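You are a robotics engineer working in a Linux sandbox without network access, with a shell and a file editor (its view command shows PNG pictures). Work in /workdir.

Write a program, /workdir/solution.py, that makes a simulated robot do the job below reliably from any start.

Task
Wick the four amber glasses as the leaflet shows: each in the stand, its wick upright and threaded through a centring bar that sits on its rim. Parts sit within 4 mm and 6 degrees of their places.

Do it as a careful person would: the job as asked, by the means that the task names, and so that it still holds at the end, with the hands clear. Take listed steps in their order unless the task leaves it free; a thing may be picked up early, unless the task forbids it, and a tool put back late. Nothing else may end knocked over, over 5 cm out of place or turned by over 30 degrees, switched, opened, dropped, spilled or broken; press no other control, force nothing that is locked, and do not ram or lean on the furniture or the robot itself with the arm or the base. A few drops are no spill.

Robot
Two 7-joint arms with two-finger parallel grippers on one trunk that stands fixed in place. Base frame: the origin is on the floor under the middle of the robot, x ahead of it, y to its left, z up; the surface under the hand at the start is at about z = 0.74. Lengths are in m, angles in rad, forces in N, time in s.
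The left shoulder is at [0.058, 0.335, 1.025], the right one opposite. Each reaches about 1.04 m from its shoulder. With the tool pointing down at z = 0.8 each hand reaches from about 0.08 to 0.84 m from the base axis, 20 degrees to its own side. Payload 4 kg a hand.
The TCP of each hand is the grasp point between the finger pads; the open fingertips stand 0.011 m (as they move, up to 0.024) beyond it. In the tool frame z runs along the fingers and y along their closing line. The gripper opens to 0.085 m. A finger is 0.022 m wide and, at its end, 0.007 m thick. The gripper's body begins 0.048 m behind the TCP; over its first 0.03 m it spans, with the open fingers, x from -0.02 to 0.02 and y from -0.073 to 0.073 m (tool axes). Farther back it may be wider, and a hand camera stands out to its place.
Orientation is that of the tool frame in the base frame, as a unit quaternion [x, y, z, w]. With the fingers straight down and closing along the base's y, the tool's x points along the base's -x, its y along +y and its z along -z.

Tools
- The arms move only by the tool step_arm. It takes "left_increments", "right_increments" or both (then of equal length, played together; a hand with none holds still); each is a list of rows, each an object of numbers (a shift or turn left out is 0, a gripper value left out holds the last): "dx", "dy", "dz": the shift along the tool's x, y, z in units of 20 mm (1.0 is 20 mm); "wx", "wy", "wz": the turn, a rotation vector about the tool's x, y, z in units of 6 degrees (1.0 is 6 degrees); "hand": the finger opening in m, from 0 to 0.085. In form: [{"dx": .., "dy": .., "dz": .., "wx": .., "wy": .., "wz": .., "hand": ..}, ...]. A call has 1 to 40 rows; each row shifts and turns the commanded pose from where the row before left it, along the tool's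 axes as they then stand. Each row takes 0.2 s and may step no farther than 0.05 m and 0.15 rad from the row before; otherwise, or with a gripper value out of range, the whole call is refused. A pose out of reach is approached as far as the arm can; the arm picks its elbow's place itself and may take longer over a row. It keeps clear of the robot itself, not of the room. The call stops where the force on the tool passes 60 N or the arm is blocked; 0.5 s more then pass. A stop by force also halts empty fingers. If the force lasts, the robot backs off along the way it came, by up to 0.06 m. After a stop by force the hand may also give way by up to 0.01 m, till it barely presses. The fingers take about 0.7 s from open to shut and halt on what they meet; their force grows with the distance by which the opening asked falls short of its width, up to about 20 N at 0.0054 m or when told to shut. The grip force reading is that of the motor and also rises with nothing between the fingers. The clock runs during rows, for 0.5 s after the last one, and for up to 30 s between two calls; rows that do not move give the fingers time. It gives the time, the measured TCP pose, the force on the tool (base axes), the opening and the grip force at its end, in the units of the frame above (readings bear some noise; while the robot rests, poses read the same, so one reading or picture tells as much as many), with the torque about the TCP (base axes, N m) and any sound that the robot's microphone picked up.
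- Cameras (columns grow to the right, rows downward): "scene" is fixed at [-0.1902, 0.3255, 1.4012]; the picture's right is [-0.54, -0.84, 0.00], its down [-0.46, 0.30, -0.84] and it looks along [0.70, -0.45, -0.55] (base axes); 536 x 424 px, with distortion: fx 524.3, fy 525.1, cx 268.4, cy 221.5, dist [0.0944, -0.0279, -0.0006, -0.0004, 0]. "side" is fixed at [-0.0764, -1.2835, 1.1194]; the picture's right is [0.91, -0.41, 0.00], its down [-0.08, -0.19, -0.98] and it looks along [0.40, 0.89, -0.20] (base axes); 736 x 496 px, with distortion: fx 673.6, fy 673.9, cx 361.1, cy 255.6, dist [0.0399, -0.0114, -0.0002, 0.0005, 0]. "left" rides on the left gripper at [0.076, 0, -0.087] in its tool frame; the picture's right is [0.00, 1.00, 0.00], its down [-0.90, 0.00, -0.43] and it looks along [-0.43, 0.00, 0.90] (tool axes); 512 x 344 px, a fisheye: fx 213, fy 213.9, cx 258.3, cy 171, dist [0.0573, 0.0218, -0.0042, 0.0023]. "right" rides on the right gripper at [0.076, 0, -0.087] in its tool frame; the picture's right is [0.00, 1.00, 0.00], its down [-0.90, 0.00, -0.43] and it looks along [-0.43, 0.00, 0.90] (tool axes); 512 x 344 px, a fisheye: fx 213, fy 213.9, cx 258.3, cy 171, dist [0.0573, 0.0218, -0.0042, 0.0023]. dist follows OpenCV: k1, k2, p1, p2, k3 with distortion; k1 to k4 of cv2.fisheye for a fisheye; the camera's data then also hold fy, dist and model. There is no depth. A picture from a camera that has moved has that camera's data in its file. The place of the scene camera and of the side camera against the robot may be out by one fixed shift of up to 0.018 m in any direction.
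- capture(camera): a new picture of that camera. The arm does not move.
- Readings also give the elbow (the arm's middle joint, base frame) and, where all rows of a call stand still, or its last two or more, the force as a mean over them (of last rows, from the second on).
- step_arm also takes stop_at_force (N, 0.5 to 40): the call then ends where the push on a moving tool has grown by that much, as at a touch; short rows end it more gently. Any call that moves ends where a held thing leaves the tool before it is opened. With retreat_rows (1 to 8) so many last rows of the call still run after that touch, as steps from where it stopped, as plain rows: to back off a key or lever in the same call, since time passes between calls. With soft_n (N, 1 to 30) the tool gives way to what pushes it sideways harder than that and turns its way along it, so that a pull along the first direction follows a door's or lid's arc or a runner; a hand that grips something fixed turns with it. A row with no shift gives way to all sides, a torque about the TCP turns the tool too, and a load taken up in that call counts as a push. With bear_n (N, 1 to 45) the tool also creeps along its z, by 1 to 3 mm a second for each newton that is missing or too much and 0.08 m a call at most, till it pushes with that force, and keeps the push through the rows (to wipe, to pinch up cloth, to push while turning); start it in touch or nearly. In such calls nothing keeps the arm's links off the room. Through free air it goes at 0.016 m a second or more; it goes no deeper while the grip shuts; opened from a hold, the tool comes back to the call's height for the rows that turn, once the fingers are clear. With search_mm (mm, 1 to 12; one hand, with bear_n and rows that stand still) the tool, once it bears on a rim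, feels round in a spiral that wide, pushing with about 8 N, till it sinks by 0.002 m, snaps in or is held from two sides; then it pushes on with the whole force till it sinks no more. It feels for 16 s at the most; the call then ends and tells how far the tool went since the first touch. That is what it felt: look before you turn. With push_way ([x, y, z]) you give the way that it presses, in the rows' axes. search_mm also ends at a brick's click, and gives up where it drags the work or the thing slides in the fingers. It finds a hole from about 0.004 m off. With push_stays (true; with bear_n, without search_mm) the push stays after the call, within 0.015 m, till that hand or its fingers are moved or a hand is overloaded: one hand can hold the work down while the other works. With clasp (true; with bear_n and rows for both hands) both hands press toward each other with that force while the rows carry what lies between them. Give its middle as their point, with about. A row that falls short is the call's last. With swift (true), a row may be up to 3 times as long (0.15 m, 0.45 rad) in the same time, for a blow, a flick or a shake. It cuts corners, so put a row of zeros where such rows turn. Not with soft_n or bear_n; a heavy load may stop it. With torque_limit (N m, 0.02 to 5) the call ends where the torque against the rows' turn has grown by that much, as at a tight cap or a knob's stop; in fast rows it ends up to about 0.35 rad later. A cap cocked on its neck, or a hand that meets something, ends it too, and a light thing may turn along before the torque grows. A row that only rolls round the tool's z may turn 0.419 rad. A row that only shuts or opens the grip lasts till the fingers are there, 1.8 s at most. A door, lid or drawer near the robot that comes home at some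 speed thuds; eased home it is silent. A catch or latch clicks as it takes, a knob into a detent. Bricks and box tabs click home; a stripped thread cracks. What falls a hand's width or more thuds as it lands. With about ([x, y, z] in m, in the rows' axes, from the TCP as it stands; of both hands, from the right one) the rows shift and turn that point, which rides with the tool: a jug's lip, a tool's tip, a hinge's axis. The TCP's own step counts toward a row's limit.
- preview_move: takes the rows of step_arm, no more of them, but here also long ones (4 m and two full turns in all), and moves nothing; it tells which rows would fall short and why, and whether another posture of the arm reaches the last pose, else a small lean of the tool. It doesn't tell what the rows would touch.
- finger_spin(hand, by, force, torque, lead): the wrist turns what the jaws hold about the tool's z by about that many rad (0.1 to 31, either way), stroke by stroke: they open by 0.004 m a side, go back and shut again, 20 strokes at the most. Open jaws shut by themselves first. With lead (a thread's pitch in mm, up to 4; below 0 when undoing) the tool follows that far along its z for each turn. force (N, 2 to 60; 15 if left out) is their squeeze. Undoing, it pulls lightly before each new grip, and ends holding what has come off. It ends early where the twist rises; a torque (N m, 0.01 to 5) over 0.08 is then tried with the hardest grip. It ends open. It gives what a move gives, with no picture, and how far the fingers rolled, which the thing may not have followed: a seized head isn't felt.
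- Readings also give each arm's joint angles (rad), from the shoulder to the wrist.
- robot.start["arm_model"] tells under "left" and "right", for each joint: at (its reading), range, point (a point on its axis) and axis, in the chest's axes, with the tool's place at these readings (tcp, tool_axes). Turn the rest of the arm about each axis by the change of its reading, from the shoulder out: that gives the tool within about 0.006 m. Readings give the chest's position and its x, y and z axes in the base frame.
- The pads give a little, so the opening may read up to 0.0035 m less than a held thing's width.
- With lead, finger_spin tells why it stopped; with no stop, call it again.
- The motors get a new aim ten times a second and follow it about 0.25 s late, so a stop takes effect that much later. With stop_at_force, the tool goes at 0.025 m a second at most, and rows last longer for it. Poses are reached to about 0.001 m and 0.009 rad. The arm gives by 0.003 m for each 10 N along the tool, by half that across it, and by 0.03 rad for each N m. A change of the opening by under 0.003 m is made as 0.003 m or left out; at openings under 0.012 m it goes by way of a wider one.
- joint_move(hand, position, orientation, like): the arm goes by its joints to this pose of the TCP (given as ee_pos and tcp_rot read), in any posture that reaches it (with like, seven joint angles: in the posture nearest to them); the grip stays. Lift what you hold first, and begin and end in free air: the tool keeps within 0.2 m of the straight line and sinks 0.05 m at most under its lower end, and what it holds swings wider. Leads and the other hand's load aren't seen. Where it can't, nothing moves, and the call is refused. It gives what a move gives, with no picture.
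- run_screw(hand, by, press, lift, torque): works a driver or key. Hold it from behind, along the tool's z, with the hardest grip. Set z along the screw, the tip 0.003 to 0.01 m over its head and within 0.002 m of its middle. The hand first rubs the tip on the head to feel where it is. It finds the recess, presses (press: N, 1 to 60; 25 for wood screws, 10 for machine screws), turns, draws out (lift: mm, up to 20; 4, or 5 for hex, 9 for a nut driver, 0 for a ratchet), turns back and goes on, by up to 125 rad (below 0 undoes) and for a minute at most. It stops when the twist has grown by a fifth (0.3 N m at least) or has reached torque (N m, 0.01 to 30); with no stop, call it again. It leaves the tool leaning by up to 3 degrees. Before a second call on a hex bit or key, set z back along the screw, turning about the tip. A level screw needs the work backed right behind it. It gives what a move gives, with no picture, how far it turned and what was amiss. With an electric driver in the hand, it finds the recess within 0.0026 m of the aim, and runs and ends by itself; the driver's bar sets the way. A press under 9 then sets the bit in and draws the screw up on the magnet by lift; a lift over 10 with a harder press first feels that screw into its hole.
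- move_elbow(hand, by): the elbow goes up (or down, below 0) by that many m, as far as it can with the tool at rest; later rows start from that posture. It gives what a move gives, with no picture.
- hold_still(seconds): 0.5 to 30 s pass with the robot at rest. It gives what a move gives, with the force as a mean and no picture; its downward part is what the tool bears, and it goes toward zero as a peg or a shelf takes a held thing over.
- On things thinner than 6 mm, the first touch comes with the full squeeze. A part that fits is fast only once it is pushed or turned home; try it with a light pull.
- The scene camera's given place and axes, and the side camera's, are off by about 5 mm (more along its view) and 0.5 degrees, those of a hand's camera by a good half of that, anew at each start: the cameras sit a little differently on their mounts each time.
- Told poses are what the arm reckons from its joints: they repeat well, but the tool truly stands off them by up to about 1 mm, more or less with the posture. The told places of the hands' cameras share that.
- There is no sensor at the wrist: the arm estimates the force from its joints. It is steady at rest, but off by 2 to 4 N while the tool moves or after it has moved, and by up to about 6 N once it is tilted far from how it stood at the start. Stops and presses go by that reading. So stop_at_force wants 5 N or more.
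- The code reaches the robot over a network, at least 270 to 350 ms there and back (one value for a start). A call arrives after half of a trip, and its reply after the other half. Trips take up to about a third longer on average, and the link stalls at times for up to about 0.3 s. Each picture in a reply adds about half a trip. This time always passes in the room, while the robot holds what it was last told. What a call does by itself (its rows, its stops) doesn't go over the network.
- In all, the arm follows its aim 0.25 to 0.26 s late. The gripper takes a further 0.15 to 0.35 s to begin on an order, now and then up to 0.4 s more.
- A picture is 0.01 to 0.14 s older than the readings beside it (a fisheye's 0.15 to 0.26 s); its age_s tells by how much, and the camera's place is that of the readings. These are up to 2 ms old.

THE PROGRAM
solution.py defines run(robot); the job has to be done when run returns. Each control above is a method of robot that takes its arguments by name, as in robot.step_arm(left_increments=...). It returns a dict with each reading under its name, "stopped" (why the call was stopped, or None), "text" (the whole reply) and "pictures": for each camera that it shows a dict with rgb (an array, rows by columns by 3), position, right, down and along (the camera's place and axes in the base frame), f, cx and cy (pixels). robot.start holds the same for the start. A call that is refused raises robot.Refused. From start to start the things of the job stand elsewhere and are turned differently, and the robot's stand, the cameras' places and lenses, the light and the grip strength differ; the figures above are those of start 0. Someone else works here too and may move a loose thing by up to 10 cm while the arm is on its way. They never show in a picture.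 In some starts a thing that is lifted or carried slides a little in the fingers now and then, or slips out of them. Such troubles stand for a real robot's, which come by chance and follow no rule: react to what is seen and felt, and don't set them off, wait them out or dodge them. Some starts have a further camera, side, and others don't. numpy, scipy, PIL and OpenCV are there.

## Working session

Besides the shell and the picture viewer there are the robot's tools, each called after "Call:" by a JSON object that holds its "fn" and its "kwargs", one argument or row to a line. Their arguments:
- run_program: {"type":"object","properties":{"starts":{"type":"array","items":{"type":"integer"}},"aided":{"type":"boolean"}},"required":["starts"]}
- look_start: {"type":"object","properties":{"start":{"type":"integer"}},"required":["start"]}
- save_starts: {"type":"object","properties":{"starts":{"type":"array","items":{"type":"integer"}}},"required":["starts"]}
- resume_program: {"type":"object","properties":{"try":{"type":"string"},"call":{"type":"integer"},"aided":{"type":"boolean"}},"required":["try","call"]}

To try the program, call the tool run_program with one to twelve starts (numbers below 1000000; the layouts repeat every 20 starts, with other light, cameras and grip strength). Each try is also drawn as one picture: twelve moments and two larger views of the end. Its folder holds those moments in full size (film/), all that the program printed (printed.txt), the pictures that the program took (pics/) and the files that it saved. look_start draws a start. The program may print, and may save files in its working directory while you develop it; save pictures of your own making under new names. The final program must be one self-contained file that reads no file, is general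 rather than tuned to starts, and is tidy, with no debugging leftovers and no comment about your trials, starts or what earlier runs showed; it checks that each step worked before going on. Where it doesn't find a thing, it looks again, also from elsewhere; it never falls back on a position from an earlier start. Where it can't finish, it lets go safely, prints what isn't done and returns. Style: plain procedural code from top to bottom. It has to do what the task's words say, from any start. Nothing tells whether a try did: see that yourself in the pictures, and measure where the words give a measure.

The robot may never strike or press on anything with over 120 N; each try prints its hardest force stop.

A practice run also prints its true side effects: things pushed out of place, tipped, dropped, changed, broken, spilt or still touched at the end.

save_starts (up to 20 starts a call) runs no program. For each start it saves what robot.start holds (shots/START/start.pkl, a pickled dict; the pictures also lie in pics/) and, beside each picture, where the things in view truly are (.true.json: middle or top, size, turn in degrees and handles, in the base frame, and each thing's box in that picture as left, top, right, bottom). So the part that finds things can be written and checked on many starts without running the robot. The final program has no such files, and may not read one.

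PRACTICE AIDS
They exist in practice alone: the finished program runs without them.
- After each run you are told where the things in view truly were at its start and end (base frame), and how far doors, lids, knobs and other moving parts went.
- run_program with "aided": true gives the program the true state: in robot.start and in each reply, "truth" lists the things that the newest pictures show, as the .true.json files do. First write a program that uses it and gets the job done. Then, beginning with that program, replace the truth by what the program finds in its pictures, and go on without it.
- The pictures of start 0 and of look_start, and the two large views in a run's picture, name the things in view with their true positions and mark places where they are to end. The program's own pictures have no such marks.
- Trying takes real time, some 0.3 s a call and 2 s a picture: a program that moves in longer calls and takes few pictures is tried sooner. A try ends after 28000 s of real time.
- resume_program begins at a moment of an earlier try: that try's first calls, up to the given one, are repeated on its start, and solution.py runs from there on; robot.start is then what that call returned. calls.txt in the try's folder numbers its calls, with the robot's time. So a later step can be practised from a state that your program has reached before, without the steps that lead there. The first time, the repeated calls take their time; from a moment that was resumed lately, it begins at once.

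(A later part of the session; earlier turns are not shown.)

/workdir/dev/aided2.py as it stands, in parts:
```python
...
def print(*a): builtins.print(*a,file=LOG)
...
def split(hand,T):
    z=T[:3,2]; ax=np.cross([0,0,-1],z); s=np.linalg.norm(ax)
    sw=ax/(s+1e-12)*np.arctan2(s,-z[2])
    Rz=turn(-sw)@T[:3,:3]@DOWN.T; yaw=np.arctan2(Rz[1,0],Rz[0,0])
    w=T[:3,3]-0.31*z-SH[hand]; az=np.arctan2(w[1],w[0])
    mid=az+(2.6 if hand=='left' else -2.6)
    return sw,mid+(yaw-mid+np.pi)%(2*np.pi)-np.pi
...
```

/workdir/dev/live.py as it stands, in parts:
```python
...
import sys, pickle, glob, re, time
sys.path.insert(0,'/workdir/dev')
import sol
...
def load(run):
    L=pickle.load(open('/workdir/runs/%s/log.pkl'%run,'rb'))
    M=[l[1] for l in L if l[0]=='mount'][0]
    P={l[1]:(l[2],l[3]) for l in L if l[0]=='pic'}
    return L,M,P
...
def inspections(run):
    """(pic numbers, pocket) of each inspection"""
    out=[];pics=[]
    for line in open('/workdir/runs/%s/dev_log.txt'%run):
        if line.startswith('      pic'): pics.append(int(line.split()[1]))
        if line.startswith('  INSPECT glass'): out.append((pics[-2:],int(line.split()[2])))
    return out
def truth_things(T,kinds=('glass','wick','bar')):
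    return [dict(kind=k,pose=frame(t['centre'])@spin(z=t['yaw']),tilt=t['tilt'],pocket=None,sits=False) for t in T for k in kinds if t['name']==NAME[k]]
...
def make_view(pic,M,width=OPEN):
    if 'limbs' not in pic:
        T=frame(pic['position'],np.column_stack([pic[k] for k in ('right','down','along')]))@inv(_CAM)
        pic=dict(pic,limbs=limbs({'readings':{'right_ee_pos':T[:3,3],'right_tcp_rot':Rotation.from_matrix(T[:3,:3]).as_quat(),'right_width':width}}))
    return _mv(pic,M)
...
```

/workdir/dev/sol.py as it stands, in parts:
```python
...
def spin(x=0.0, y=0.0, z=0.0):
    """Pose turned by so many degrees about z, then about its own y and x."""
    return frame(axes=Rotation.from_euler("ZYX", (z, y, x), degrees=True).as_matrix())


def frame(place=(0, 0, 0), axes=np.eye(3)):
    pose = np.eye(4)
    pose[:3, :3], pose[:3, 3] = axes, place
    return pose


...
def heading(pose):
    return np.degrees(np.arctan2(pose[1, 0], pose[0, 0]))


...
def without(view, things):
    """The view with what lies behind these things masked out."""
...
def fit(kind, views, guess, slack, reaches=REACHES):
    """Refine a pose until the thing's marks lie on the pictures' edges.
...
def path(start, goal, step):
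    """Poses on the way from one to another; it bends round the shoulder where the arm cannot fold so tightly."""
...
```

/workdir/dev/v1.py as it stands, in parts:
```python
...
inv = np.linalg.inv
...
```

View /tmp/cal2.png

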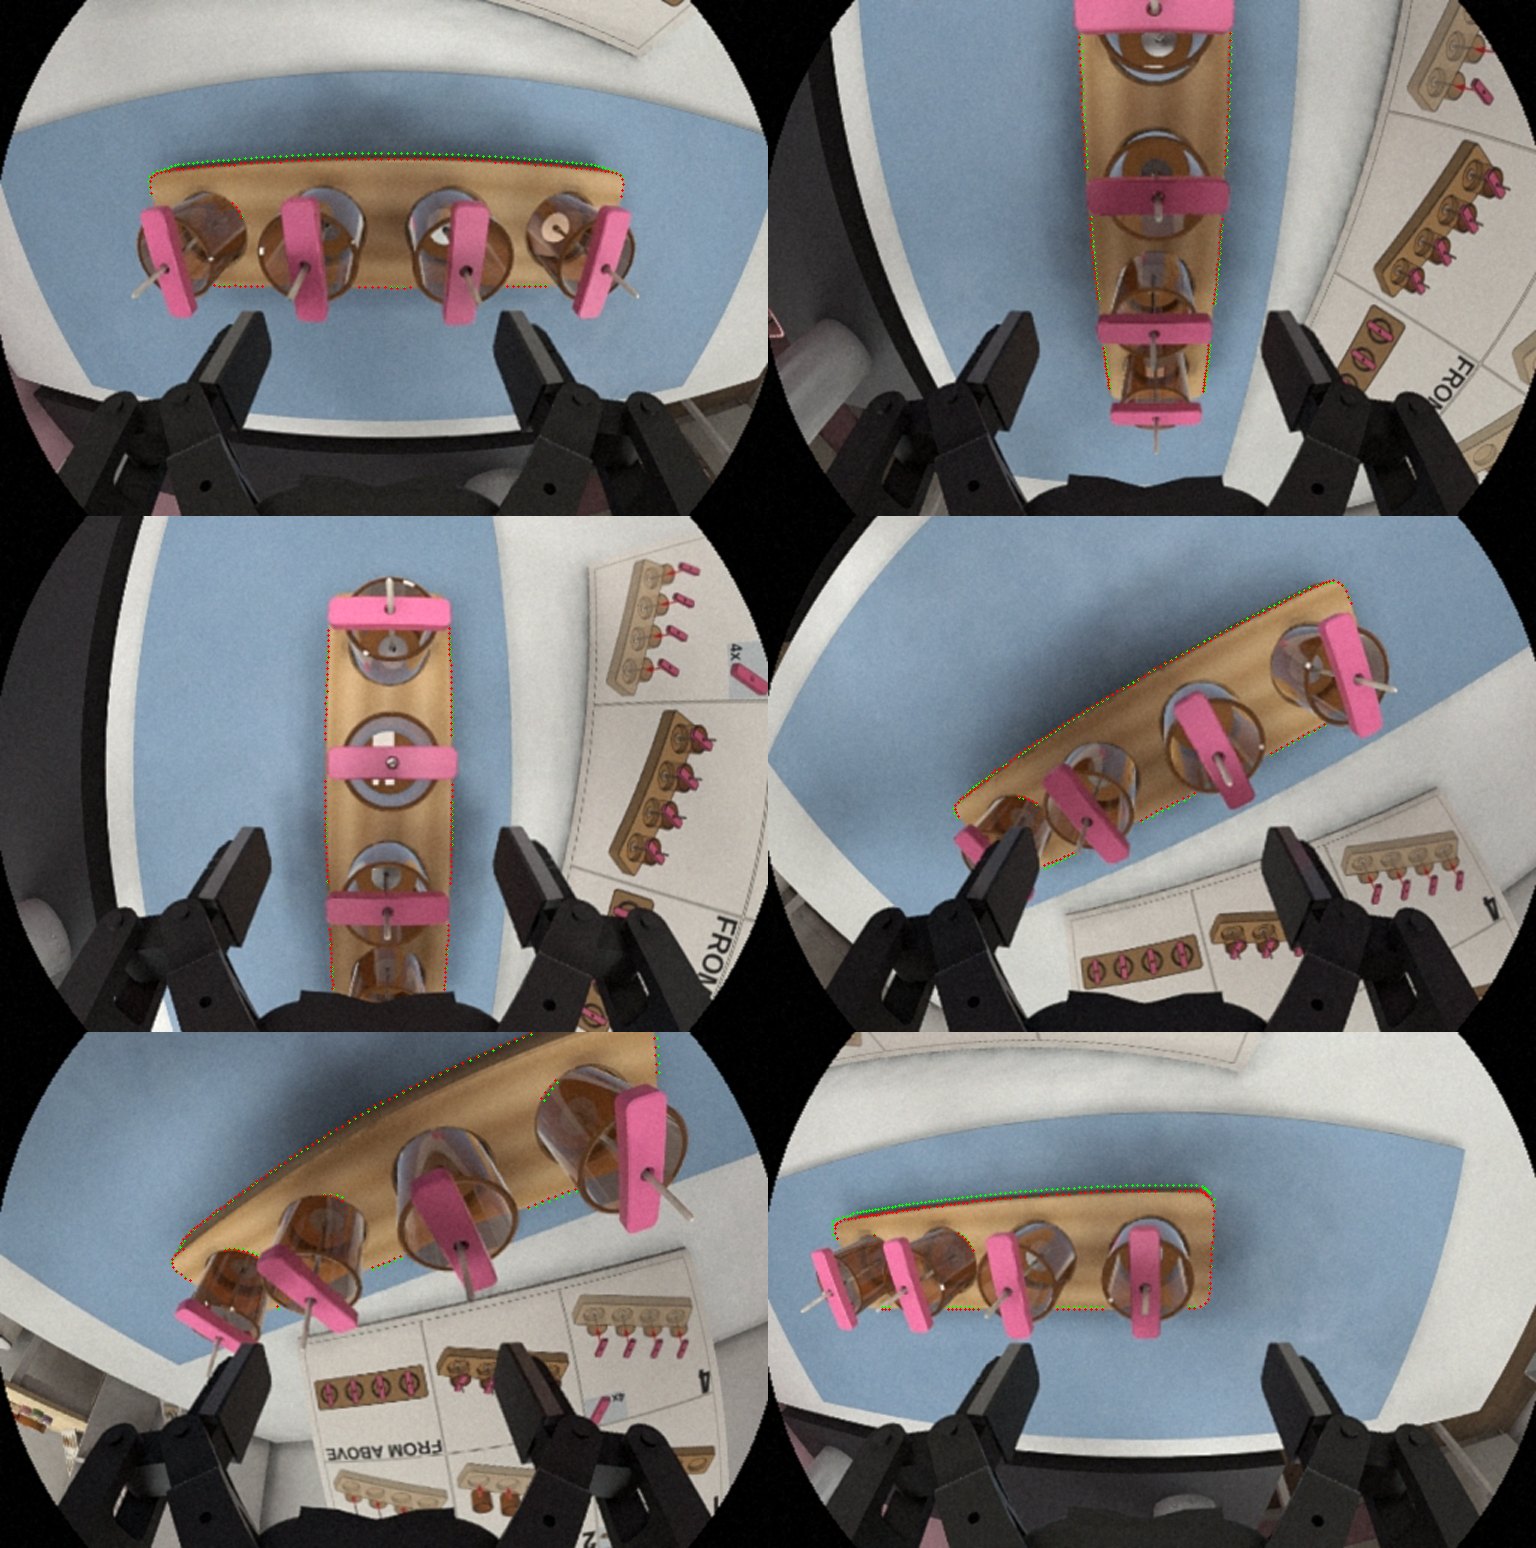

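```bash
cd /workdir && export OMP_NUM_THREADS=1 OPENBLAS_NUM_THREADS=1 && cat > /tmp/a5.py <<'E'
import sys; sys.path.insert(0,'/workdir/dev')
from live import *
slack=[0.01,0.01,0.0005,0,0,0.05]+[0.004]*3+[0.007]*3
R=(8,6,5,4,3,2,2,1.5,1.5)
_c=sol.contrast
MODE=[None]
def contrast(cue,inner,outer):
    if cue=='warm' and MODE[0] is not None:
        k,e=MODE[0]
        i,o=(k*(c[...,0]-c[...,2])/(c[...,0]+c[...,2]+e) for c in (inner,outer))
        return i-o
    return _c(cue,inner,outer)
sol.contrast=contrast
for run in sys.argv[1:]:
  try:
    L,M,P=load(run)
    keys=sorted(P)
    cal=keys[6:11]
    T=P[cal[0]][1]
    if not T: continue
    S=[t for t in T if 'stand' in t['name']][0]
    S=frame(S['centre'])@spin(z=S['yaw']+180)
    G=S@frame((0.003,-0.002,0))@spin(z=0.3)
    views=[make_view(P[k][0],np.eye(4)) for k in keys[:11]]
    ins=inspections(run); ins=ins[:4]+ins[-4:]
    out=[]
    for name,mode in (('warm',None),('n.1',(6,0.1)),('n.6',(8,0.6))):
        MODE[0]=mode
        pose,match,m=fit('stand',views,G,slack,R)
        offs=[];hs=[];ms=[]
        for pics,pocket in ins:
            gl=[t for t in truth_things(P[pics[-1]][1]+P[pics[0]][1]) if abs(t['pose'][0,3]-S[0,3])<0.01 and abs(t['pose'][1,3]-S[1,3])<0.13]
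            v=[without(make_view(P[k][0],m),gl) for k in pics]
            p,mm,_=fit('stand',v,pose,(0.002,0.002,0,0,0,0.01)); o=inv(pose)@p
            offs.append(norm(o[:3,3])*1e3); hs.append(abs(heading(o)));ms.append(mm)
        o=inv(S)@pose
        out.append('%s m%.2f d %4.1f %4.1f %4.1f h%5.2f off %.1f h%.2f m%.2f'%(name,match,*(o[:3,3]*1e3),heading(o),max(offs),max(hs),min(ms)))
    print(run[4:],' | '.join(out),flush=True)
  except Exception as e: print(run,'ERR',repr(e))
E
R=$(ls -d runs/0{25,27,30,38}_start*/log.pkl | cut -d/ -f2); set -- $R; n=$#; A=$(echo $R | cut -d' ' -f1-$((n/2))); B=$(echo $R | cut -d' ' -f$((n/2+1))-); (timeout 570 python /tmp/a5.py $A > /tmp/oA.txt &  timeout 570 python /tmp/a5.py $B > /tmp/oB.txt; wait); cat /tmp/oA.txt /tmp/oB.txt
```

```text
start178 warm m0.76 d -1.0 -1.2 -1.0 h-0.11 off 0.4 h0.30 m0.52 | n.1 m0.70 d -0.9 -1.1 -0.8 h-0.12 off 0.8 h0.18 m0.63 | n.6 m0.73 d -0.9 -1.1 -0.8 h-0.11 off 0.7 h0.22 m0.64
start179 warm m0.74 d -0.6  0.8 -0.5 h-0.02 off 0.7 h0.14 m0.59 | n.1 m0.70 d -0.5  0.9 -0.2 h-0.01 off 0.6 h0.23 m0.65 | n.6 m0.72 d -0.5  0.9 -0.3 h-0.01 off 0.6 h0.19 m0.66
start182 warm m0.75 d  0.6  1.0 -0.8 h 0.08 off 0.6 h0.27 m0.61 | n.1 m0.66 d  0.6  1.0 -0.5 h 0.10 off 0.7 h0.16 m0.55 | n.6 m0.69 d  0.6  1.0 -0.6 h 0.10 off 0.8 h0.24 m0.54
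start183 warm m0.70 d  0.1 -0.1 -0.4 h-0.01 off 0.6 h0.14 m0.58 | n.1 m0.66 d  0.2 -0.0 -0.3 h 0.03 off 0.8 h0.22 m0.61 | n.6 m0.68 d  0.2 -0.1 -0.3 h 0.03 off 0.8 h0.23 m0.61
start187 warm m0.74 d  0.4 -0.3 -0.1 h 0.01 off 0.5 h0.13 m0.65 | n.1 m0.67 d  0.4 -0.1 -0.0 h-0.04 off 0.6 h0.27 m0.65 | n.6 m0.70 d  0.4 -0.2 -0.1 h-0.02 off 0.5 h0.28 m0.67
start190 warm m0.75 d -0.5 -0.2 -1.1 h-0.10 off 1.1 h0.63 m0.55 | n.1 m0.69 d -0.4 -0.1 -0.8 h-0.13 off 0.6 h0.15 m0.67 | n.6 m0.72 d -0.5 -0.1 -0.9 h-0.13 off 0.6 h0.20 m0.68
start192 warm m0.77 d  0.3 -0.1 -0.7 h 0.04 off 0.4 h0.11 m0.56 | n.1 m0.76 d  0.4 -0.1 -0.6 h 0.08 off 0.8 h0.24 m0.69 | n.6 m0.78 d  0.4 -0.1 -0.6 h 0.07 off 0.8 h0.29 m0.65
start193 warm m0.72 d -1.4 -0.0 -0.3 h-0.09 off 0.6 h0.11 m0.60 | n.1 m0.66 d -1.4  0.0  0.1 h-0.03 off 0.7 h0.15 m0.62 | n.6 m0.68 d -1.4  0.0  0.0 h-0.04 off 0.6 h0.11 m0.61
start194 warm m0.77 d -0.1 -0.0 -0.3 h-0.01 off 0.4 h0.13 m0.65 | n.1 m0.76 d -0.0 -0.1 -0.2 h 0.05 off 0.7 h0.26 m0.70 | n.6 m0.78 d -0.1 -0.1 -0.2 h 0.04 off 0.6 h0.30 m0.70
start198 warm m0.73 d -0.1  0.2 -0.7 h 0.01 off 0.4 h0.17 m0.59 | n.1 m0.67 d  0.0  0.3 -0.5 h-0.08 off 0.5 h0.20 m0.65 | n.6 m0.70 d -0.0  0.3 -0.5 h-0.05 off 0.5 h0.35 m0.64
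start199 warm m0.74 d  0.1 -0.7 -0.4 h 0.02 off 0.4 h0.10 m0.63 | n.1 m0.68 d  0.1 -0.6 -0.2 h-0.03 off 0.6 h0.23 m0.65 | n.6 m0.71 d  0.1 -0.6 -0.2 h-0.02 off 0.4 h0.22 m0.66
start219 warm m0.74 d -0.0  0.3 -0.2 h-0.01 off 0.6 h0.21 m0.58 | n.1 m0.67 d  0.0  0.4 -0.0 h-0.03 off 0.6 h0.17 m0.63 | n.6 m0.71 d  0.0  0.4 -0.1 h-0.02 off 0.8 h0.19 m0.62
start232 warm m0.76 d -0.4  0.0 -0.4 h 0.01 off 0.6 h0.17 m0.58 | n.1 m0.70 d -0.4  0.1 -0.2 h 0.03 off 0.8 h0.16 m0.64 | n.6 m0.73 d -0.4  0.1 -0.2 h 0.03 off 0.7 h0.21 m0.63
start233 warm m0.71 d -0.1  0.7 -0.7 h-0.01 off 0.6 h0.10 m0.58 | n.1 m0.64 d  0.0  0.8 -0.5 h-0.02 off 1.1 h0.18 m0.60 | n.6 m0.66 d -0.0  0.8 -0.6 h-0.01 off 1.0 h0.19 m0.60
start234 warm m0.73 d -0.4  0.1 -0.5 h-0.03 off 0.3 h0.14 m0.56 | n.1 m0.70 d -0.3  0.2 -0.4 h 0.00 off 0.8 h0.27 m0.60 | n.6 m0.72 d -0.3  0.1 -0.4 h 0.00 off 0.7 h0.28 m0.60
start235 warm m0.68 d -1.5 -0.1 -0.2 h-0.11 off 0.4 h0.14 m0.56 | n.1 m0.64 d -1.4 -0.0  0.1 h-0.11 off 0.4 h0.19 m0.63 | n.6 m0.66 d -1.5 -0.1  0.0 h-0.11 off 0.4 h0.28 m0.61
start236 warm m0.74 d -0.2  0.6 -0.7 h 0.08 off 0.7 h0.14 m0.61 | n.1 m0.68 d -0.1  0.7 -0.4 h 0.05 off 1.0 h0.20 m0.63 | n.6 m0.71 d -0.2  0.6 -0.4 h 0.07 off 0.8 h0.16 m0.63
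start237 warm m0.69 d -0.4  0.8  0.0 h 0.04 off 1.0 h0.11 m0.61 | n.1 m0.66 d -0.3  0.9  0.1 h 0.06 off 0.8 h0.12 m0.60 | n.6 m0.68 d -0.3  0.8  0.1 h 0.07 off 0.7 h0.14 m0.61
start238 warm m0.74 d -0.5 -0.1 -0.3 h-0.07 off 0.5 h0.20 m0.58 | n.1 m0.66 d -0.5  0.1 -0.1 h-0.08 off 1.1 h0.14 m0.64 | n.6 m0.69 d -0.5  0.0 -0.1 h-0.07 off 1.0 h0.17 m0.63
start239 warm m0.74 d -0.5 -0.4 -0.4 h-0.06 off 0.5 h0.10 m0.67 | n.1 m0.70 d -0.5 -0.3 -0.1 h-0.07 off 0.4 h0.12 m0.68 | n.6 m0.72 d -0.5 -0.3 -0.1 h-0.07 off 0.4 h0.11 m0.67
start240 warm m0.74 d -0.5 -0.1 -0.6 h 0.02 off 0.5 h0.10 m0.57 | n.1 m0.67 d -0.5  0.0 -0.4 h 0.02 off 0.7 h0.12 m0.62 | n.6 m0.70 d -0.5 -0.0 -0.5 h 0.03 off 0.8 h0.15 m0.63
start241 warm m0.73 d  0.5  0.2 -0.9 h 0.03 off 0.5 h0.05 m0.60 | n.1 m0.69 d  0.5  0.3 -0.7 h 0.03 off 0.9 h0.12 m0.61 | n.6 m0.72 d  0.5  0.3 -0.7 h 0.04 off 0.9 h0.12 m0.63
start242 warm m0.76 d -0.5 -0.5 -0.3 h 0.02 off 0.5 h0.13 m0.57 | n.1 m0.74 d -0.5 -0.5 -0.1 h 0.03 off 0.9 h0.22 m0.67 | n.6 m0.77 d -0.5 -0.5 -0.2 h 0.04 off 0.8 h0.26 m0.66
start243 warm m0.70 d -0.1  0.7 -0.9 h 0.02 off 0.6 h0.09 m0.59 | n.1 m0.68 d -0.0  0.8 -0.7 h 0.05 off 1.0 h0.18 m0.68 | n.6 m0.69 d -0.0  0.8 -0.8 h 0.04 off 0.9 h0.23 m0.67
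start244 warm m0.70 d  0.2  0.1  0.5 h 0.10 off 1.0 h0.21 m0.58 | n.1 m0.67 d  0.2  0.1  0.5 h 0.05 off 0.6 h0.15 m0.62 | n.6 m0.69 d  0.2  0.1  0.5 h 0.07 off 0.6 h0.19 m0.63
start245 warm m0.74 d -0.5  0.6 -0.3 h 0.01 off 0.6 h0.09 m0.63 | n.1 m0.70 d -0.4  0.8  0.0 h-0.02 off 0.8 h0.20 m0.64 | n.6 m0.72 d -0.4  0.7  0.0 h 0.01 off 0.7 h0.19 m0.65
start246 warm m0.75 d  1.0  0.8 -0.3 h 0.10 off 0.6 h0.10 m0.64 | n.1 m0.69 d  1.0  0.8 -0.0 h 0.09 off 0.7 h0.18 m0.62 | n.6 m0.72 d  1.0  0.8 -0.1 h 0.10 off 0.6 h0.22 m0.66
start247 warm m0.70 d  0.1 -0.1 -0.4 h 0.05 off 0.5 h0.19 m0.60 | n.1 m0.62 d  0.2  0.1 -0.2 h-0.00 off 0.7 h0.27 m0.62 | n.6 m0.64 d  0.2  0.0 -0.2 h 0.01 off 0.6 h0.28 m0.62
start248 warm m0.76 d  0.5 -0.6 -0.4 h-0.04 off 0.6 h0.13 m0.64 | n.1 m0.70 d  0.5 -0.5 -0.1 h-0.05 off 0.5 h0.21 m0.63 | n.6 m0.73 d  0.5 -0.6 -0.1 h-0.05 off 0.6 h0.24 m0.65
start249 warm m0.75 d -0.6  0.8 -0.5 h-0.02 off 0.6 h0.14 m0.57 | n.1 m0.67 d -0.6  0.9 -0.2 h-0.07 off 0.6 h0.18 m0.65 | n.6 m0.71 d -0.6  0.9 -0.3 h-0.04 off 0.6 h0.30 m0.63
start250 warm m0.73 d  0.2  0.2 -0.5 h-0.02 off 0.5 h0.14 m0.60 | n.1 m0.68 d  0.3  0.3 -0.3 h-0.05 off 0.8 h0.22 m0.62 | n.6 m0.70 d  0.2  0.2 -0.4 h-0.04 off 0.4 h0.27 m0.62
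start251 warm m0.68 d -0.3 -0.2 -0.2 h 0.01 off 3.1 h1.95 m0.27 | n.1 m0.60 d -0.2 -0.1 -0.1 h 0.02 off 3.0 h1.90 m0.30 | n.6 m0.63 d -0.3 -0.1 -0.1 h 0.02 off 3.0 h1.92 m0.30
start252 warm m0.75 d -0.4  0.2 -0.5 h-0.01 off 0.4 h0.06 m0.62 | n.1 m0.76 d -0.4  0.2 -0.3 h 0.03 off 0.6 h0.19 m0.68 | n.6 m0.78 d -0.4  0.2 -0.3 h 0.02 off 0.6 h0.19 m0.69
start253 warm m0.76 d -0.8  0.8 -0.6 h-0.06 off 0.7 h0.10 m0.60 | n.1 m0.68 d -0.8  0.8 -0.3 h-0.04 off 1.2 h0.16 m0.60 | n.6 m0.71 d -0.8  0.8 -0.4 h-0.05 off 1.1 h0.27 m0.61
start258 warm m0.74 d  0.1 -1.4 -0.8 h-0.04 off 0.7 h0.17 m0.56 | n.1 m0.68 d  0.3 -1.3 -0.6 h-0.13 off 1.1 h0.22 m0.67 | n.6 m0.71 d  0.3 -1.4 -0.6 h-0.10 off 1.1 h0.19 m0.66
start259 warm m0.72 d  0.6 -0.5 -1.2 h 0.04 off 0.8 h0.12 m0.56 | n.1 m0.67 d  0.7 -0.4 -0.9 h-0.02 off 1.0 h0.12 m0.66 | n.6 m0.70 d  0.6 -0.4 -0.9 h 0.01 off 1.0 h0.17 m0.64
start302 warm m0.77 d -0.7  0.4 -0.4 h-0.03 off 0.4 h0.11 m0.62 | n.1 m0.68 d -0.7  0.4 -0.2 h-0.01 off 0.9 h0.11 m0.59 | n.6 m0.72 d -0.7  0.4 -0.3 h-0.02 off 0.7 h0.13 m0.59
start310 warm m0.75 d -0.6  0.2 -0.5 h-0.03 off 0.6 h0.24 m0.61 | n.1 m0.69 d -0.6  0.3 -0.2 h-0.05 off 1.0 h0.17 m0.62 | n.6 m0.72 d -0.6  0.3 -0.3 h-0.03 off 0.8 h0.29 m0.62
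start319 warm m0.73 d  0.5  0.6 -0.3 h 0.02 off 0.6 h0.09 m0.58 | n.1 m0.67 d  0.6  0.7 -0.0 h-0.02 off 0.5 h0.18 m0.64 | n.6 m0.70 d  0.6  0.6 -0.0 h-0.01 off 0.6 h0.19 m0.65
start338 warm m0.67 d -0.9  0.0 -0.4 h 0.06 off 2.0 h0.15 m0.55 | n.1 m0.64 d -0.9 -0.0 -0.2 h-0.01 off 2.5 h0.19 m0.66 | n.6 m0.66 d -0.8  0.0 -0.2 h 0.02 off 2.5 h0.23 m0.65
```

```bash
cd /workdir && export OMP_NUM_THREADS=1 OPENBLAS_NUM_THREADS=1 && cat > /tmp/a6.py <<'E'
import sys; sys.path.insert(0,'/workdir/dev')
from live import *
slack=[0.01,0.01,0.0005,0,0,0.05]+[0.004]*3+[0.007]*3
R=(8,6,5,4,3,2,2,1.5,1.5)
_c=sol.contrast
MODE=[None]
def contrast(cue,inner,outer):
    if cue=='warm' and MODE[0] is not None:
        k,e=MODE[0]
        i,o=(k*(c[...,0]-c[...,2])/(c[...,0]+c[...,2]+e) for c in (inner,outer))
        return i-o
    return _c(cue,inner,outer)
sol.contrast=contrast
run=sys.argv[1]
L,M,P=load(run)
keys=sorted(P)
Q={}
for line in open('/workdir/runs/%s/dev_log.txt'%run):
    if line.startswith('   m'): q=re.search(r'yaw-?\d+ lean\d+',line).group(0)+' '+re.search(r'q (\[.*?\])',line).group(1)
    if line.startswith('      pic'): Q[int(line.split()[1])]=q
T=P[keys[6]][1]
S=[t for t in T if 'stand' in t['name']][0]
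S=frame(S['centre'])@spin(z=S['yaw']+180)
views=[make_view(P[k][0],np.eye(4)) for k in keys[:11]]
C={}
for mode in (None,(8,.6)):
    MODE[0]=mode; C[mode]=fit('stand',views,S,slack,R)
for pics,pocket in inspections(run):
    out=[]
    for mode in C:
        MODE[0]=mode; pose,_,m=C[mode]
        gl=[t for t in truth_things(P[pics[-1]][1]+P[pics[0]][1]) if abs(t['pose'][0,3]-S[0,3])<0.01 and abs(t['pose'][1,3]-S[1,3])<0.13]
        v=[without(make_view(P[k][0],m),gl) for k in pics]
        p,mm,_=fit('stand',v,pose,(0.002,0.002,0,0,0,0.01)); o=inv(pose)@p
        out.append('%5.1f %5.1f h%5.2f'%(*(o[:2,3]*1e3),heading(o)))
    st=[t for t in P[pics[0]][1] if 'stand' in t['name']][0]
    print(pics,pocket,' | '.join(out),st['centre'][:2],Q[pics[0]],Q[pics[1]][:14])
E
python /tmp/a6.py 038_start338
```

```text
[44, 46] 0   0.4  -0.2 h 0.01 |   0.3   0.0 h 0.04 [0.468, -0.17] yaw-181 lean0 [ 0.1  0.4 -0.   1.9  0.   0.9 -0.1] yaw-91 lean0 [
[48, 50] 1   0.3  -0.0 h-0.06 |   0.2   0.0 h-0.05 [0.468, -0.17] yaw-91 lean0 [-0.   0.5 -0.4  1.8  0.2  0.9  1. ] yaw-181 lean0 
[52, 54] 2   0.3  -0.0 h-0.09 |   0.3   0.1 h-0.06 [0.468, -0.17] yaw-181 lean0 [ 0.4  0.5 -0.   1.7  0.   0.9 -0.5] yaw-91 lean0 [
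[56, 58] 3   0.5  -0.2 h-0.02 |   0.6  -0.1 h-0.01 [0.468, -0.17] yaw-91 lean0 [ 0.3  0.6 -0.4  1.5  0.3  1.   0.7] yaw-180 lean0 
[74, 76] 0   0.3  -0.1 h 0.08 |   0.0  -0.0 h 0.11 [0.468, -0.17] yaw-181 lean0 [ 0.1  0.4  0.   1.9  0.   0.9 -0.1] yaw-91 lean0 [
[92, 94] 1   0.1  -0.2 h 0.03 |  -0.1  -0.0 h 0.01 [0.468, -0.17] yaw-91 lean0 [-0.   0.5 -0.4  1.8  0.3  0.9  1. ] yaw-181 lean1 
[110, 112] 2   0.4  -0.1 h 0.00 |   0.5  -0.0 h 0.05 [0.468, -0.17] yaw-91 lean0 [ 0.1  0.5 -0.5  1.7  0.3  1.   0.8] yaw-1 lean0 [-
[128, 130] 3  -0.4  -0.3 h-0.03 |  -0.2  -0.1 h-0.01 [0.468, -0.17] yaw-91 lean0 [ 0.3  0.6 -0.4  1.5  0.3  1.   0.7] yaw-181 lean0 
[149, 151] 3  -0.6  -0.1 h-0.01 |  -0.4   0.1 h-0.02 [0.468, -0.17] yaw-180 lean0 [ 0.5  0.6 -0.1  1.6  0.1  1.  -0.6] yaw-91 lean0 [
[168, 170] 2   0.3  -0.1 h-0.04 |   0.7   0.1 h 0.04 [0.468, -0.17] yaw-91 lean0 [ 0.1  0.5 -0.5  1.7  0.3  1.   0.8] yaw-181 lean0 
[195, 197] 0   0.8  -0.0 h 0.08 |   0.4   0.3 h 0.27 [0.468, -0.17] yaw-91 lean0 [-0.2  0.4 -0.4  1.8  0.2  0.9  1.2] yaw-181 lean0 
[199, 201] 1   0.7  -0.2 h-0.03 |   0.4   0.0 h 0.10 [0.468, -0.17] yaw-181 lean0 [ 0.3  0.4 -0.   1.8  0.   0.9 -0.3] yaw-91 lean0 [
[203, 205] 2   0.6  -0.2 h-0.00 |   0.7  -0.2 h-0.02 [0.468, -0.17] yaw-91 lean0 [ 0.2  0.5 -0.4  1.7  0.3  1.   0.9] yaw-1 lean0 [-
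[207, 209] 3   0.4  -0.3 h 0.06 |   0.5  -0.2 h 0.07 [0.468, -0.17] yaw-1 lean0 [ 0.1  0.7 -0.8  1.5  0.6  1.1  2.1] yaw-91 lean0 [
[225, 227] 1   0.6  -0.0 h-0.07 |   0.1   0.3 h 0.07 [0.468, -0.17] yaw-91 lean0 [-0.   0.5 -0.5  1.8  0.3  0.9  1. ] yaw-181 lean0 
[244, 246] 0   0.6  -0.1 h 0.12 |   0.4   0.3 h 0.27 [0.468, -0.17] yaw-181 lean0 [ 0.   0.4 -0.1  1.9  0.   0.9 -0.1] yaw-91 lean0 [
[262, 264] 3  -0.4  -0.3 h-0.03 |  -0.2  -0.1 h 0.00 [0.468, -0.17] yaw-181 lean0 [ 0.6  0.6 -0.   1.6  0.   1.  -0.6] yaw-91 lean0 [
[280, 282] 2   0.5  -0.2 h-0.08 |   1.0  -0.1 h-0.05 [0.468, -0.17] yaw-1 lean0 [-0.1  0.7 -0.8  1.7  0.6  1.1  2.2] yaw-91 lean0 [
[319, 321] 0   0.7   0.8 h 0.02 |   0.4   1.1 h 0.17 [0.468, -0.17] yaw-181 lean0 [-0.2  0.5 -0.5  1.8  0.3  0.9 -0.4] yaw-91 lean0 [
[323, 325] 1   0.4   0.5 h-0.03 |   0.0   0.8 h 0.11 [0.468, -0.17] yaw-91 lean0 [-0.3  0.6 -0.9  1.8  0.5  1.   0.8] yaw-181 lean0 
[327, 329] 2  -0.2   0.3 h-0.14 |   0.1   0.7 h-0.00 [0.468, -0.17] yaw-181 lean0 [ 0.2  0.5 -0.4  1.7  0.3  1.  -0.7] yaw-91 lean0 [
[331, 333] 3  -0.7   0.4 h-0.03 |  -0.6   0.7 h-0.08 [0.468, -0.17] yaw-91 lean0 [ 0.1  0.7 -0.8  1.5  0.6  1.1  0.5] yaw-181 lean0 
[349, 351] 1   0.6   0.5 h-0.03 |   0.3   0.7 h 0.01 [0.468, -0.17] yaw-181 lean0 [-0.1  0.5 -0.5  1.8  0.3  0.9 -0.6] yaw-91 lean0 [
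[380, 382] 0   1.0   0.5 h 0.05 |   1.2   0.9 h 0.15 [0.468, -0.17] yaw-271 lean1 [-0.1  0.4 -0.3  1.8  0.2  0.9 -1.8] yaw-181 lean0 
[384, 386] 0   0.2   1.2 h 0.25 |  -0.0   1.4 h 0.15 [0.468, -0.17] yaw-181 lean0 [-0.4  0.5 -0.7  1.8  0.4  0.9 -0.5] yaw-91 lean0 [
[402, 404] 0   0.4   1.1 h 0.06 |   0.2   1.4 h 0.15 [0.468, -0.17] yaw-91 lean0 [-0.6  0.7 -1.1  1.8  0.7  1.1  0.8] yaw-181 lean0 
[406, 408] 0   0.7   0.9 h 0.11 |   0.5   1.3 h 0.18 [0.468, -0.17] yaw-181 lean0 [-0.4  0.5 -0.7  1.8  0.4  0.9 -0.5] yaw-91 lean0 [
[410, 412] 1   0.5   0.5 h-0.06 |  -0.1   0.9 h 0.14 [0.468, -0.17] yaw-91 lean0 [-0.4  0.7 -1.1  1.8  0.7  1.1  0.6] yaw-181 lean0 
[414, 416] 2  -0.7   0.8 h-0.04 |  -0.3   0.9 h-0.04 [0.468, -0.17] yaw-181 lean0 [ 0.   0.6 -0.6  1.7  0.4  1.  -0.8] yaw-91 lean0 [
[418, 420] 3  -0.7   0.6 h-0.09 |  -0.4   0.9 h-0.09 [0.468, -0.17] yaw-91 lean0 [ 0.   0.8 -1.   1.5  0.7  1.2  0.4] yaw-181 lean0 
[448, 450] 0   0.3   1.3 h 0.07 |   0.1   1.5 h 0.20 [0.468, -0.17] yaw-180 lean0 [-0.5  0.5 -0.8  1.8  0.5  1.  -0.6] yaw-90 lean0 [
[478, 480] 0   0.3   1.1 h-0.07 |   0.1   1.7 h 0.13 [0.468, -0.17] yaw-180 lean0 [-0.5  0.6 -0.9  1.8  0.5  1.  -0.6] yaw-91 lean0 [
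[508, 510] 0  -0.1   2.0 h 0.08 |  -0.2   2.4 h 0.14 [0.468, -0.17] yaw-180 lean0 [-0.6  0.7 -1.1  1.8  0.7  1.1 -0.8] yaw-91 lean0 [
[538, 540] 0  -0.1   2.1 h 0.10 |  -0.5   2.5 h 0.36 [0.468, -0.17] yaw-180 lean0 [-0.7  0.8 -1.3  1.8  0.8  1.2 -0.9] yaw-90 lean0 [
[542, 544] 1  -0.4   2.0 h 0.16 |  -0.7   2.1 h 0.17 [0.468, -0.17] yaw-91 lean0 [-0.5  1.  -1.5  1.8  1.   1.4  0.3] yaw-181 lean0 
[546, 548] 2  -1.2   1.6 h 0.04 |  -0.9   1.8 h 0.05 [0.468, -0.17] yaw-181 lean0 [-0.2  0.8 -1.2  1.7  0.8  1.2 -1.2] yaw-90 lean0 [
[550, 552] 3  -1.7   1.1 h 0.03 |  -1.5   1.5 h-0.09 [0.468, -0.17] yaw-91 lean0 [-0.1  1.  -1.4  1.5  1.   1.5  0.2] yaw-180 lean0 
[554, 556] 0  -0.0   2.0 h 0.06 |  -0.1   2.5 h 0.23 [0.468, -0.17] yaw-181 lean0 [-0.7  0.8 -1.3  1.8  0.8  1.2 -0.9] yaw-90 lean0 [
[558, 560] 1  -0.6   1.8 h 0.08 |  -0.7   1.8 h 0.14 [0.468, -0.17] yaw-90 lean0 [-0.5  1.  -1.5  1.8  1.   1.4  0.3] yaw-181 lean0 
[562, 564] 2  -1.1   1.3 h 0.07 |  -1.0   1.4 h 0.07 [0.468, -0.17] yaw-181 lean0 [-0.2  0.8 -1.2  1.7  0.8  1.2 -1.2] yaw-91 lean0 [
[566, 568] 3  -1.4   0.8 h 0.15 |  -0.7   0.9 h 0.16 [0.468, -0.17] yaw-90 lean0 [-0.1  1.1 -1.4  1.5  1.   1.5  0.2] yaw-0 lean0 [-
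```

```bash
cd /workdir; sed -n 552,560p runs/038_start338/calls.txt | cut -c1-150; cat > solution.py <<'E'
import numpy as np, pickle
def run(robot):
    def show(r):
        print(r['clock'], r['right_ee_pos'], r['right_tcp_rot'], r['right_joint angles'], r['right_elbow'], r.get('stopped'), r['right_wrist_force'])
    show(robot.start)
    pics=[robot.capture(camera='right')['pictures']['right']]
    for by in (0.3, 0.3):
        try:
            r=robot.move_elbow(hand='right', by=by); show(r); print(r['text'][:400])
        except robot.Refused as e:
            print('refused', e)
        pics.append(robot.capture(camera='right')['pictures']['right'])
    for wz in (1,-1,-1,1):
        r=robot.step_arm(right_increments=[{'wz':wz*1.0}]*15+[{'dx':0.0}]*2); show(r)
        try:
            r=robot.move_elbow(hand='right', by=0.3); show(r)
        except robot.Refused as e:
            print('refused', e)
    pickle.dump(pics,open('p.pkl','wb'))
E
```

```text
552 1293.8 s capture
553 1297.6 s step_arm
554 1297.9 s capture
555 1301.9 s step_arm
556 1302.2 s capture
557 1304.7 s step_arm
558 1305.0 s capture
559 1309.0 s step_arm
560 1309.3 s capture
```

Call:
{"fn": "resume_program", "kwargs": {
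  "try": "038_start338",
  "call": 555
}}

```text
start 338: the program ran to its end; ended at 1330 s after 13 calls; force stops 0; side effects: none; picture: runs/039_start338/film.png
truly, at the start (base frame, m): amber glass middle [0.356, 0.141, 0.777], turned -37.0 degrees; long wick middle [0.503, -0.385, 0.792], turned -90.0 degrees; centring bar middle [0.246, -0.202, 0.756], turned -110.0 degrees; amber glass middle [0.287, -0.013, 0.777], turned -103.0 degrees; long wick middle [0.503, -0.46, 0.792], turned -90.0 degrees; centring bar middle [0.32, -0.546, 0.756], turned 88.0 degrees; amber glass middle [0.455, 0.058, 0.777], turned 1.0 degrees; long wick middle [0.433, -0.385, 0.792], turned -90.0 degrees; centring bar middle [0.431, -0.535, 0.756], turned 101.0 degrees; amber glass middle [0.486, 0.214, 0.777], turned 48.0 degrees; long wick middle [0.433, -0.46, 0.792], turned -90.0 degrees; centring bar middle [0.592, -0.433, 0.747], turned 102.0 degrees; pouring stand middle [0.468, -0.17, 0.763], turned -90.0 degrees; blue work board middle [0.403, -0.17, 0.744], turned -90.0 degrees; candle batch leaflet middle [0.721, -0.162, 0.873], turned -99.0 degrees
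truly, at the end (base frame, m): amber glass middle [0.468, -0.131, 0.793], turned 3.0 degrees; long wick middle [0.469, -0.132, 0.814], turned -61.0 degrees; centring bar middle [0.467, -0.052, 0.822], turned 180.0 degrees; amber glass middle [0.467, -0.287, 0.793], turned -108.0 degrees; long wick middle [0.467, -0.286, 0.814], turned -115.0 degrees; centring bar middle [0.467, -0.208, 0.822], turned 0.0 degrees; amber glass middle [0.466, -0.209, 0.793], turned 0.0 degrees; long wick middle [0.469, -0.053, 0.814], turned -91.0 degrees; centring bar middle [0.469, -0.132, 0.822], turned -180.0 degrees; amber glass middle [0.468, -0.052, 0.793], turned 2.0 degrees; long wick middle [0.466, -0.207, 0.814], turned -106.0 degrees; centring bar middle [0.467, -0.286, 0.822], turned 0.0 degrees; pouring stand middle [0.468, -0.17, 0.763], turned -90.0 degrees; blue work board middle [0.403, -0.17, 0.744], turned -90.0 degrees; candle batch leaflet middle [0.721, -0.162, 0.873], turned -99.0 degrees
4, 0.001, -0.002] [-0.7, 1.045, -1.587, 1.831, 1.052, 1.45, 0.457] [0.328, -0.572, 1.2411] None [-1.3, 0.7, 0.8]
1305.8 [0.4656, -0.2888, 0.9011] [0.711, 0.703, 0.001, 0.0] [-0.161, 0.433, -0.353, 1.852, 0.187, 0.887, 1.279] [0.2311, -0.364, 1.4079] None [0.0, 0.3, 0.9]
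clock: 1305.8
left_ee_pos: [0.5201, 0.33, 1.3997]
left_tcp_rot: [0.887, -0.001, 0.461, 0.0]
left_wrist_force: [-0.9, -0.4, -0.6]
left_wrist_torque: [0.52, 0.0, -0.02]
left_width: 0.0853
left_gripper_force: 0.1
left_joint angles: [-0.168, -0.178, -0.11, 1.29, -0.07, 1.07, 0.052]
left_elbow: [-0.0149, 0.323, 1.4388]
right_ee_pos: [0.4656, -0.2888, 0.9011]
right_tcp_rot: [0.711, 0.703, 0.001, 0.0]
ri
1307.3 [0.4655, -0.2889, 0.9009] [0.711, 0.703, 0.001, 0.0] [-0.161, 0.433, -0.354, 1.852, 0.188, 0.887, 1.278] [0.232, -0.3639, 1.4079] None [0.0, 0.3, 0.9]
clock: 1307.3
left_ee_pos: [0.5201, 0.3299, 1.3997]
left_tcp_rot: [0.887, -0.001, 0.461, 0.0]
left_wrist_force: [-1.0, -0.4, -0.6]
left_wrist_torque: [0.52, -0.01, -0.02]
left_width: 0.0853
left_gripper_force: 0.0
left_joint angles: [-0.168, -0.178, -0.11, 1.29, -0.07, 1.07, 0.052]
left_elbow: [-0.0149, 0.323, 1.4388]
right_ee_pos: [0.4655, -0.2889, 0.9009]
right_tcp_rot: [0.711, 0.703, 0.001, 0.0
1312.0 [0.4655, -0.2888, 0.9011] [1.0, -0.003, -0.003, 0.0] [0.122, 0.408, 0.033, 1.854, -0.017, 0.887, -0.089] [0.227, -0.315, 1.411] None [-1.3, 1.6, -0.2]
1313.1 [0.4655, -0.2888, 0.9011] [1.0, -0.003, -0.003, 0.0] [0.122, 0.408, 0.033, 1.854, -0.017, 0.887, -0.089] [0.227, -0.315, 1.411] None [-1.3, 1.6, -0.2]
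1317.4 [0.4656, -0.2889, 0.9008] [0.711, 0.703, 0.0, -0.002] [-0.168, 0.438, -0.361, 1.847, 0.188, 0.894, 1.279] [0.233, -0.365, 1.407] None [-1.3, 1.1, 0.4]
1318.5 [0.4656, -0.2888, 0.9011] [0.711, 0.703, 0.0, -0.002] [-0.168, 0.438, -0.361, 1.847, 0.188, 0.894, 1.279] [0.233, -0.365, 1.407] None [-1.1, 1.1, 0.5]
1322.7 [0.465, -0.2892, 0.9015] [0.004, 1.0, 0.002, 0.001] [-0.429, 0.522, -0.752, 1.843, 0.429, 0.946, 2.621] [0.2439, -0.4219, 1.3921] None [-1.4, 1.3, -0.5]
1324.5 [0.4656, -0.2892, 0.9014] [0.004, 1.0, 0.002, 0.001] [-0.209, 0.443, -0.419, 1.848, 0.222, 0.895, 2.82] [0.233, -0.3732, 1.406] None [-0.9, 1.2, -0.2]
1328.7 [0.4658, -0.289, 0.901] [0.711, 0.703, -0.001, -0.003] [0.08, 0.41, -0.023, 1.852, 0.009, 0.887, 1.454] [0.2268, -0.3219, 1.411] None [-0.9, 1.4, -0.2]
1329.8 [0.4658, -0.289, 0.901] [0.711, 0.703, -0.001, -0.002] [0.079, 0.41, -0.023, 1.852, 0.009, 0.887, 1.454] [0.2268, -0.3219, 1.411] None [-0.9, 1.4, -0.2]
```

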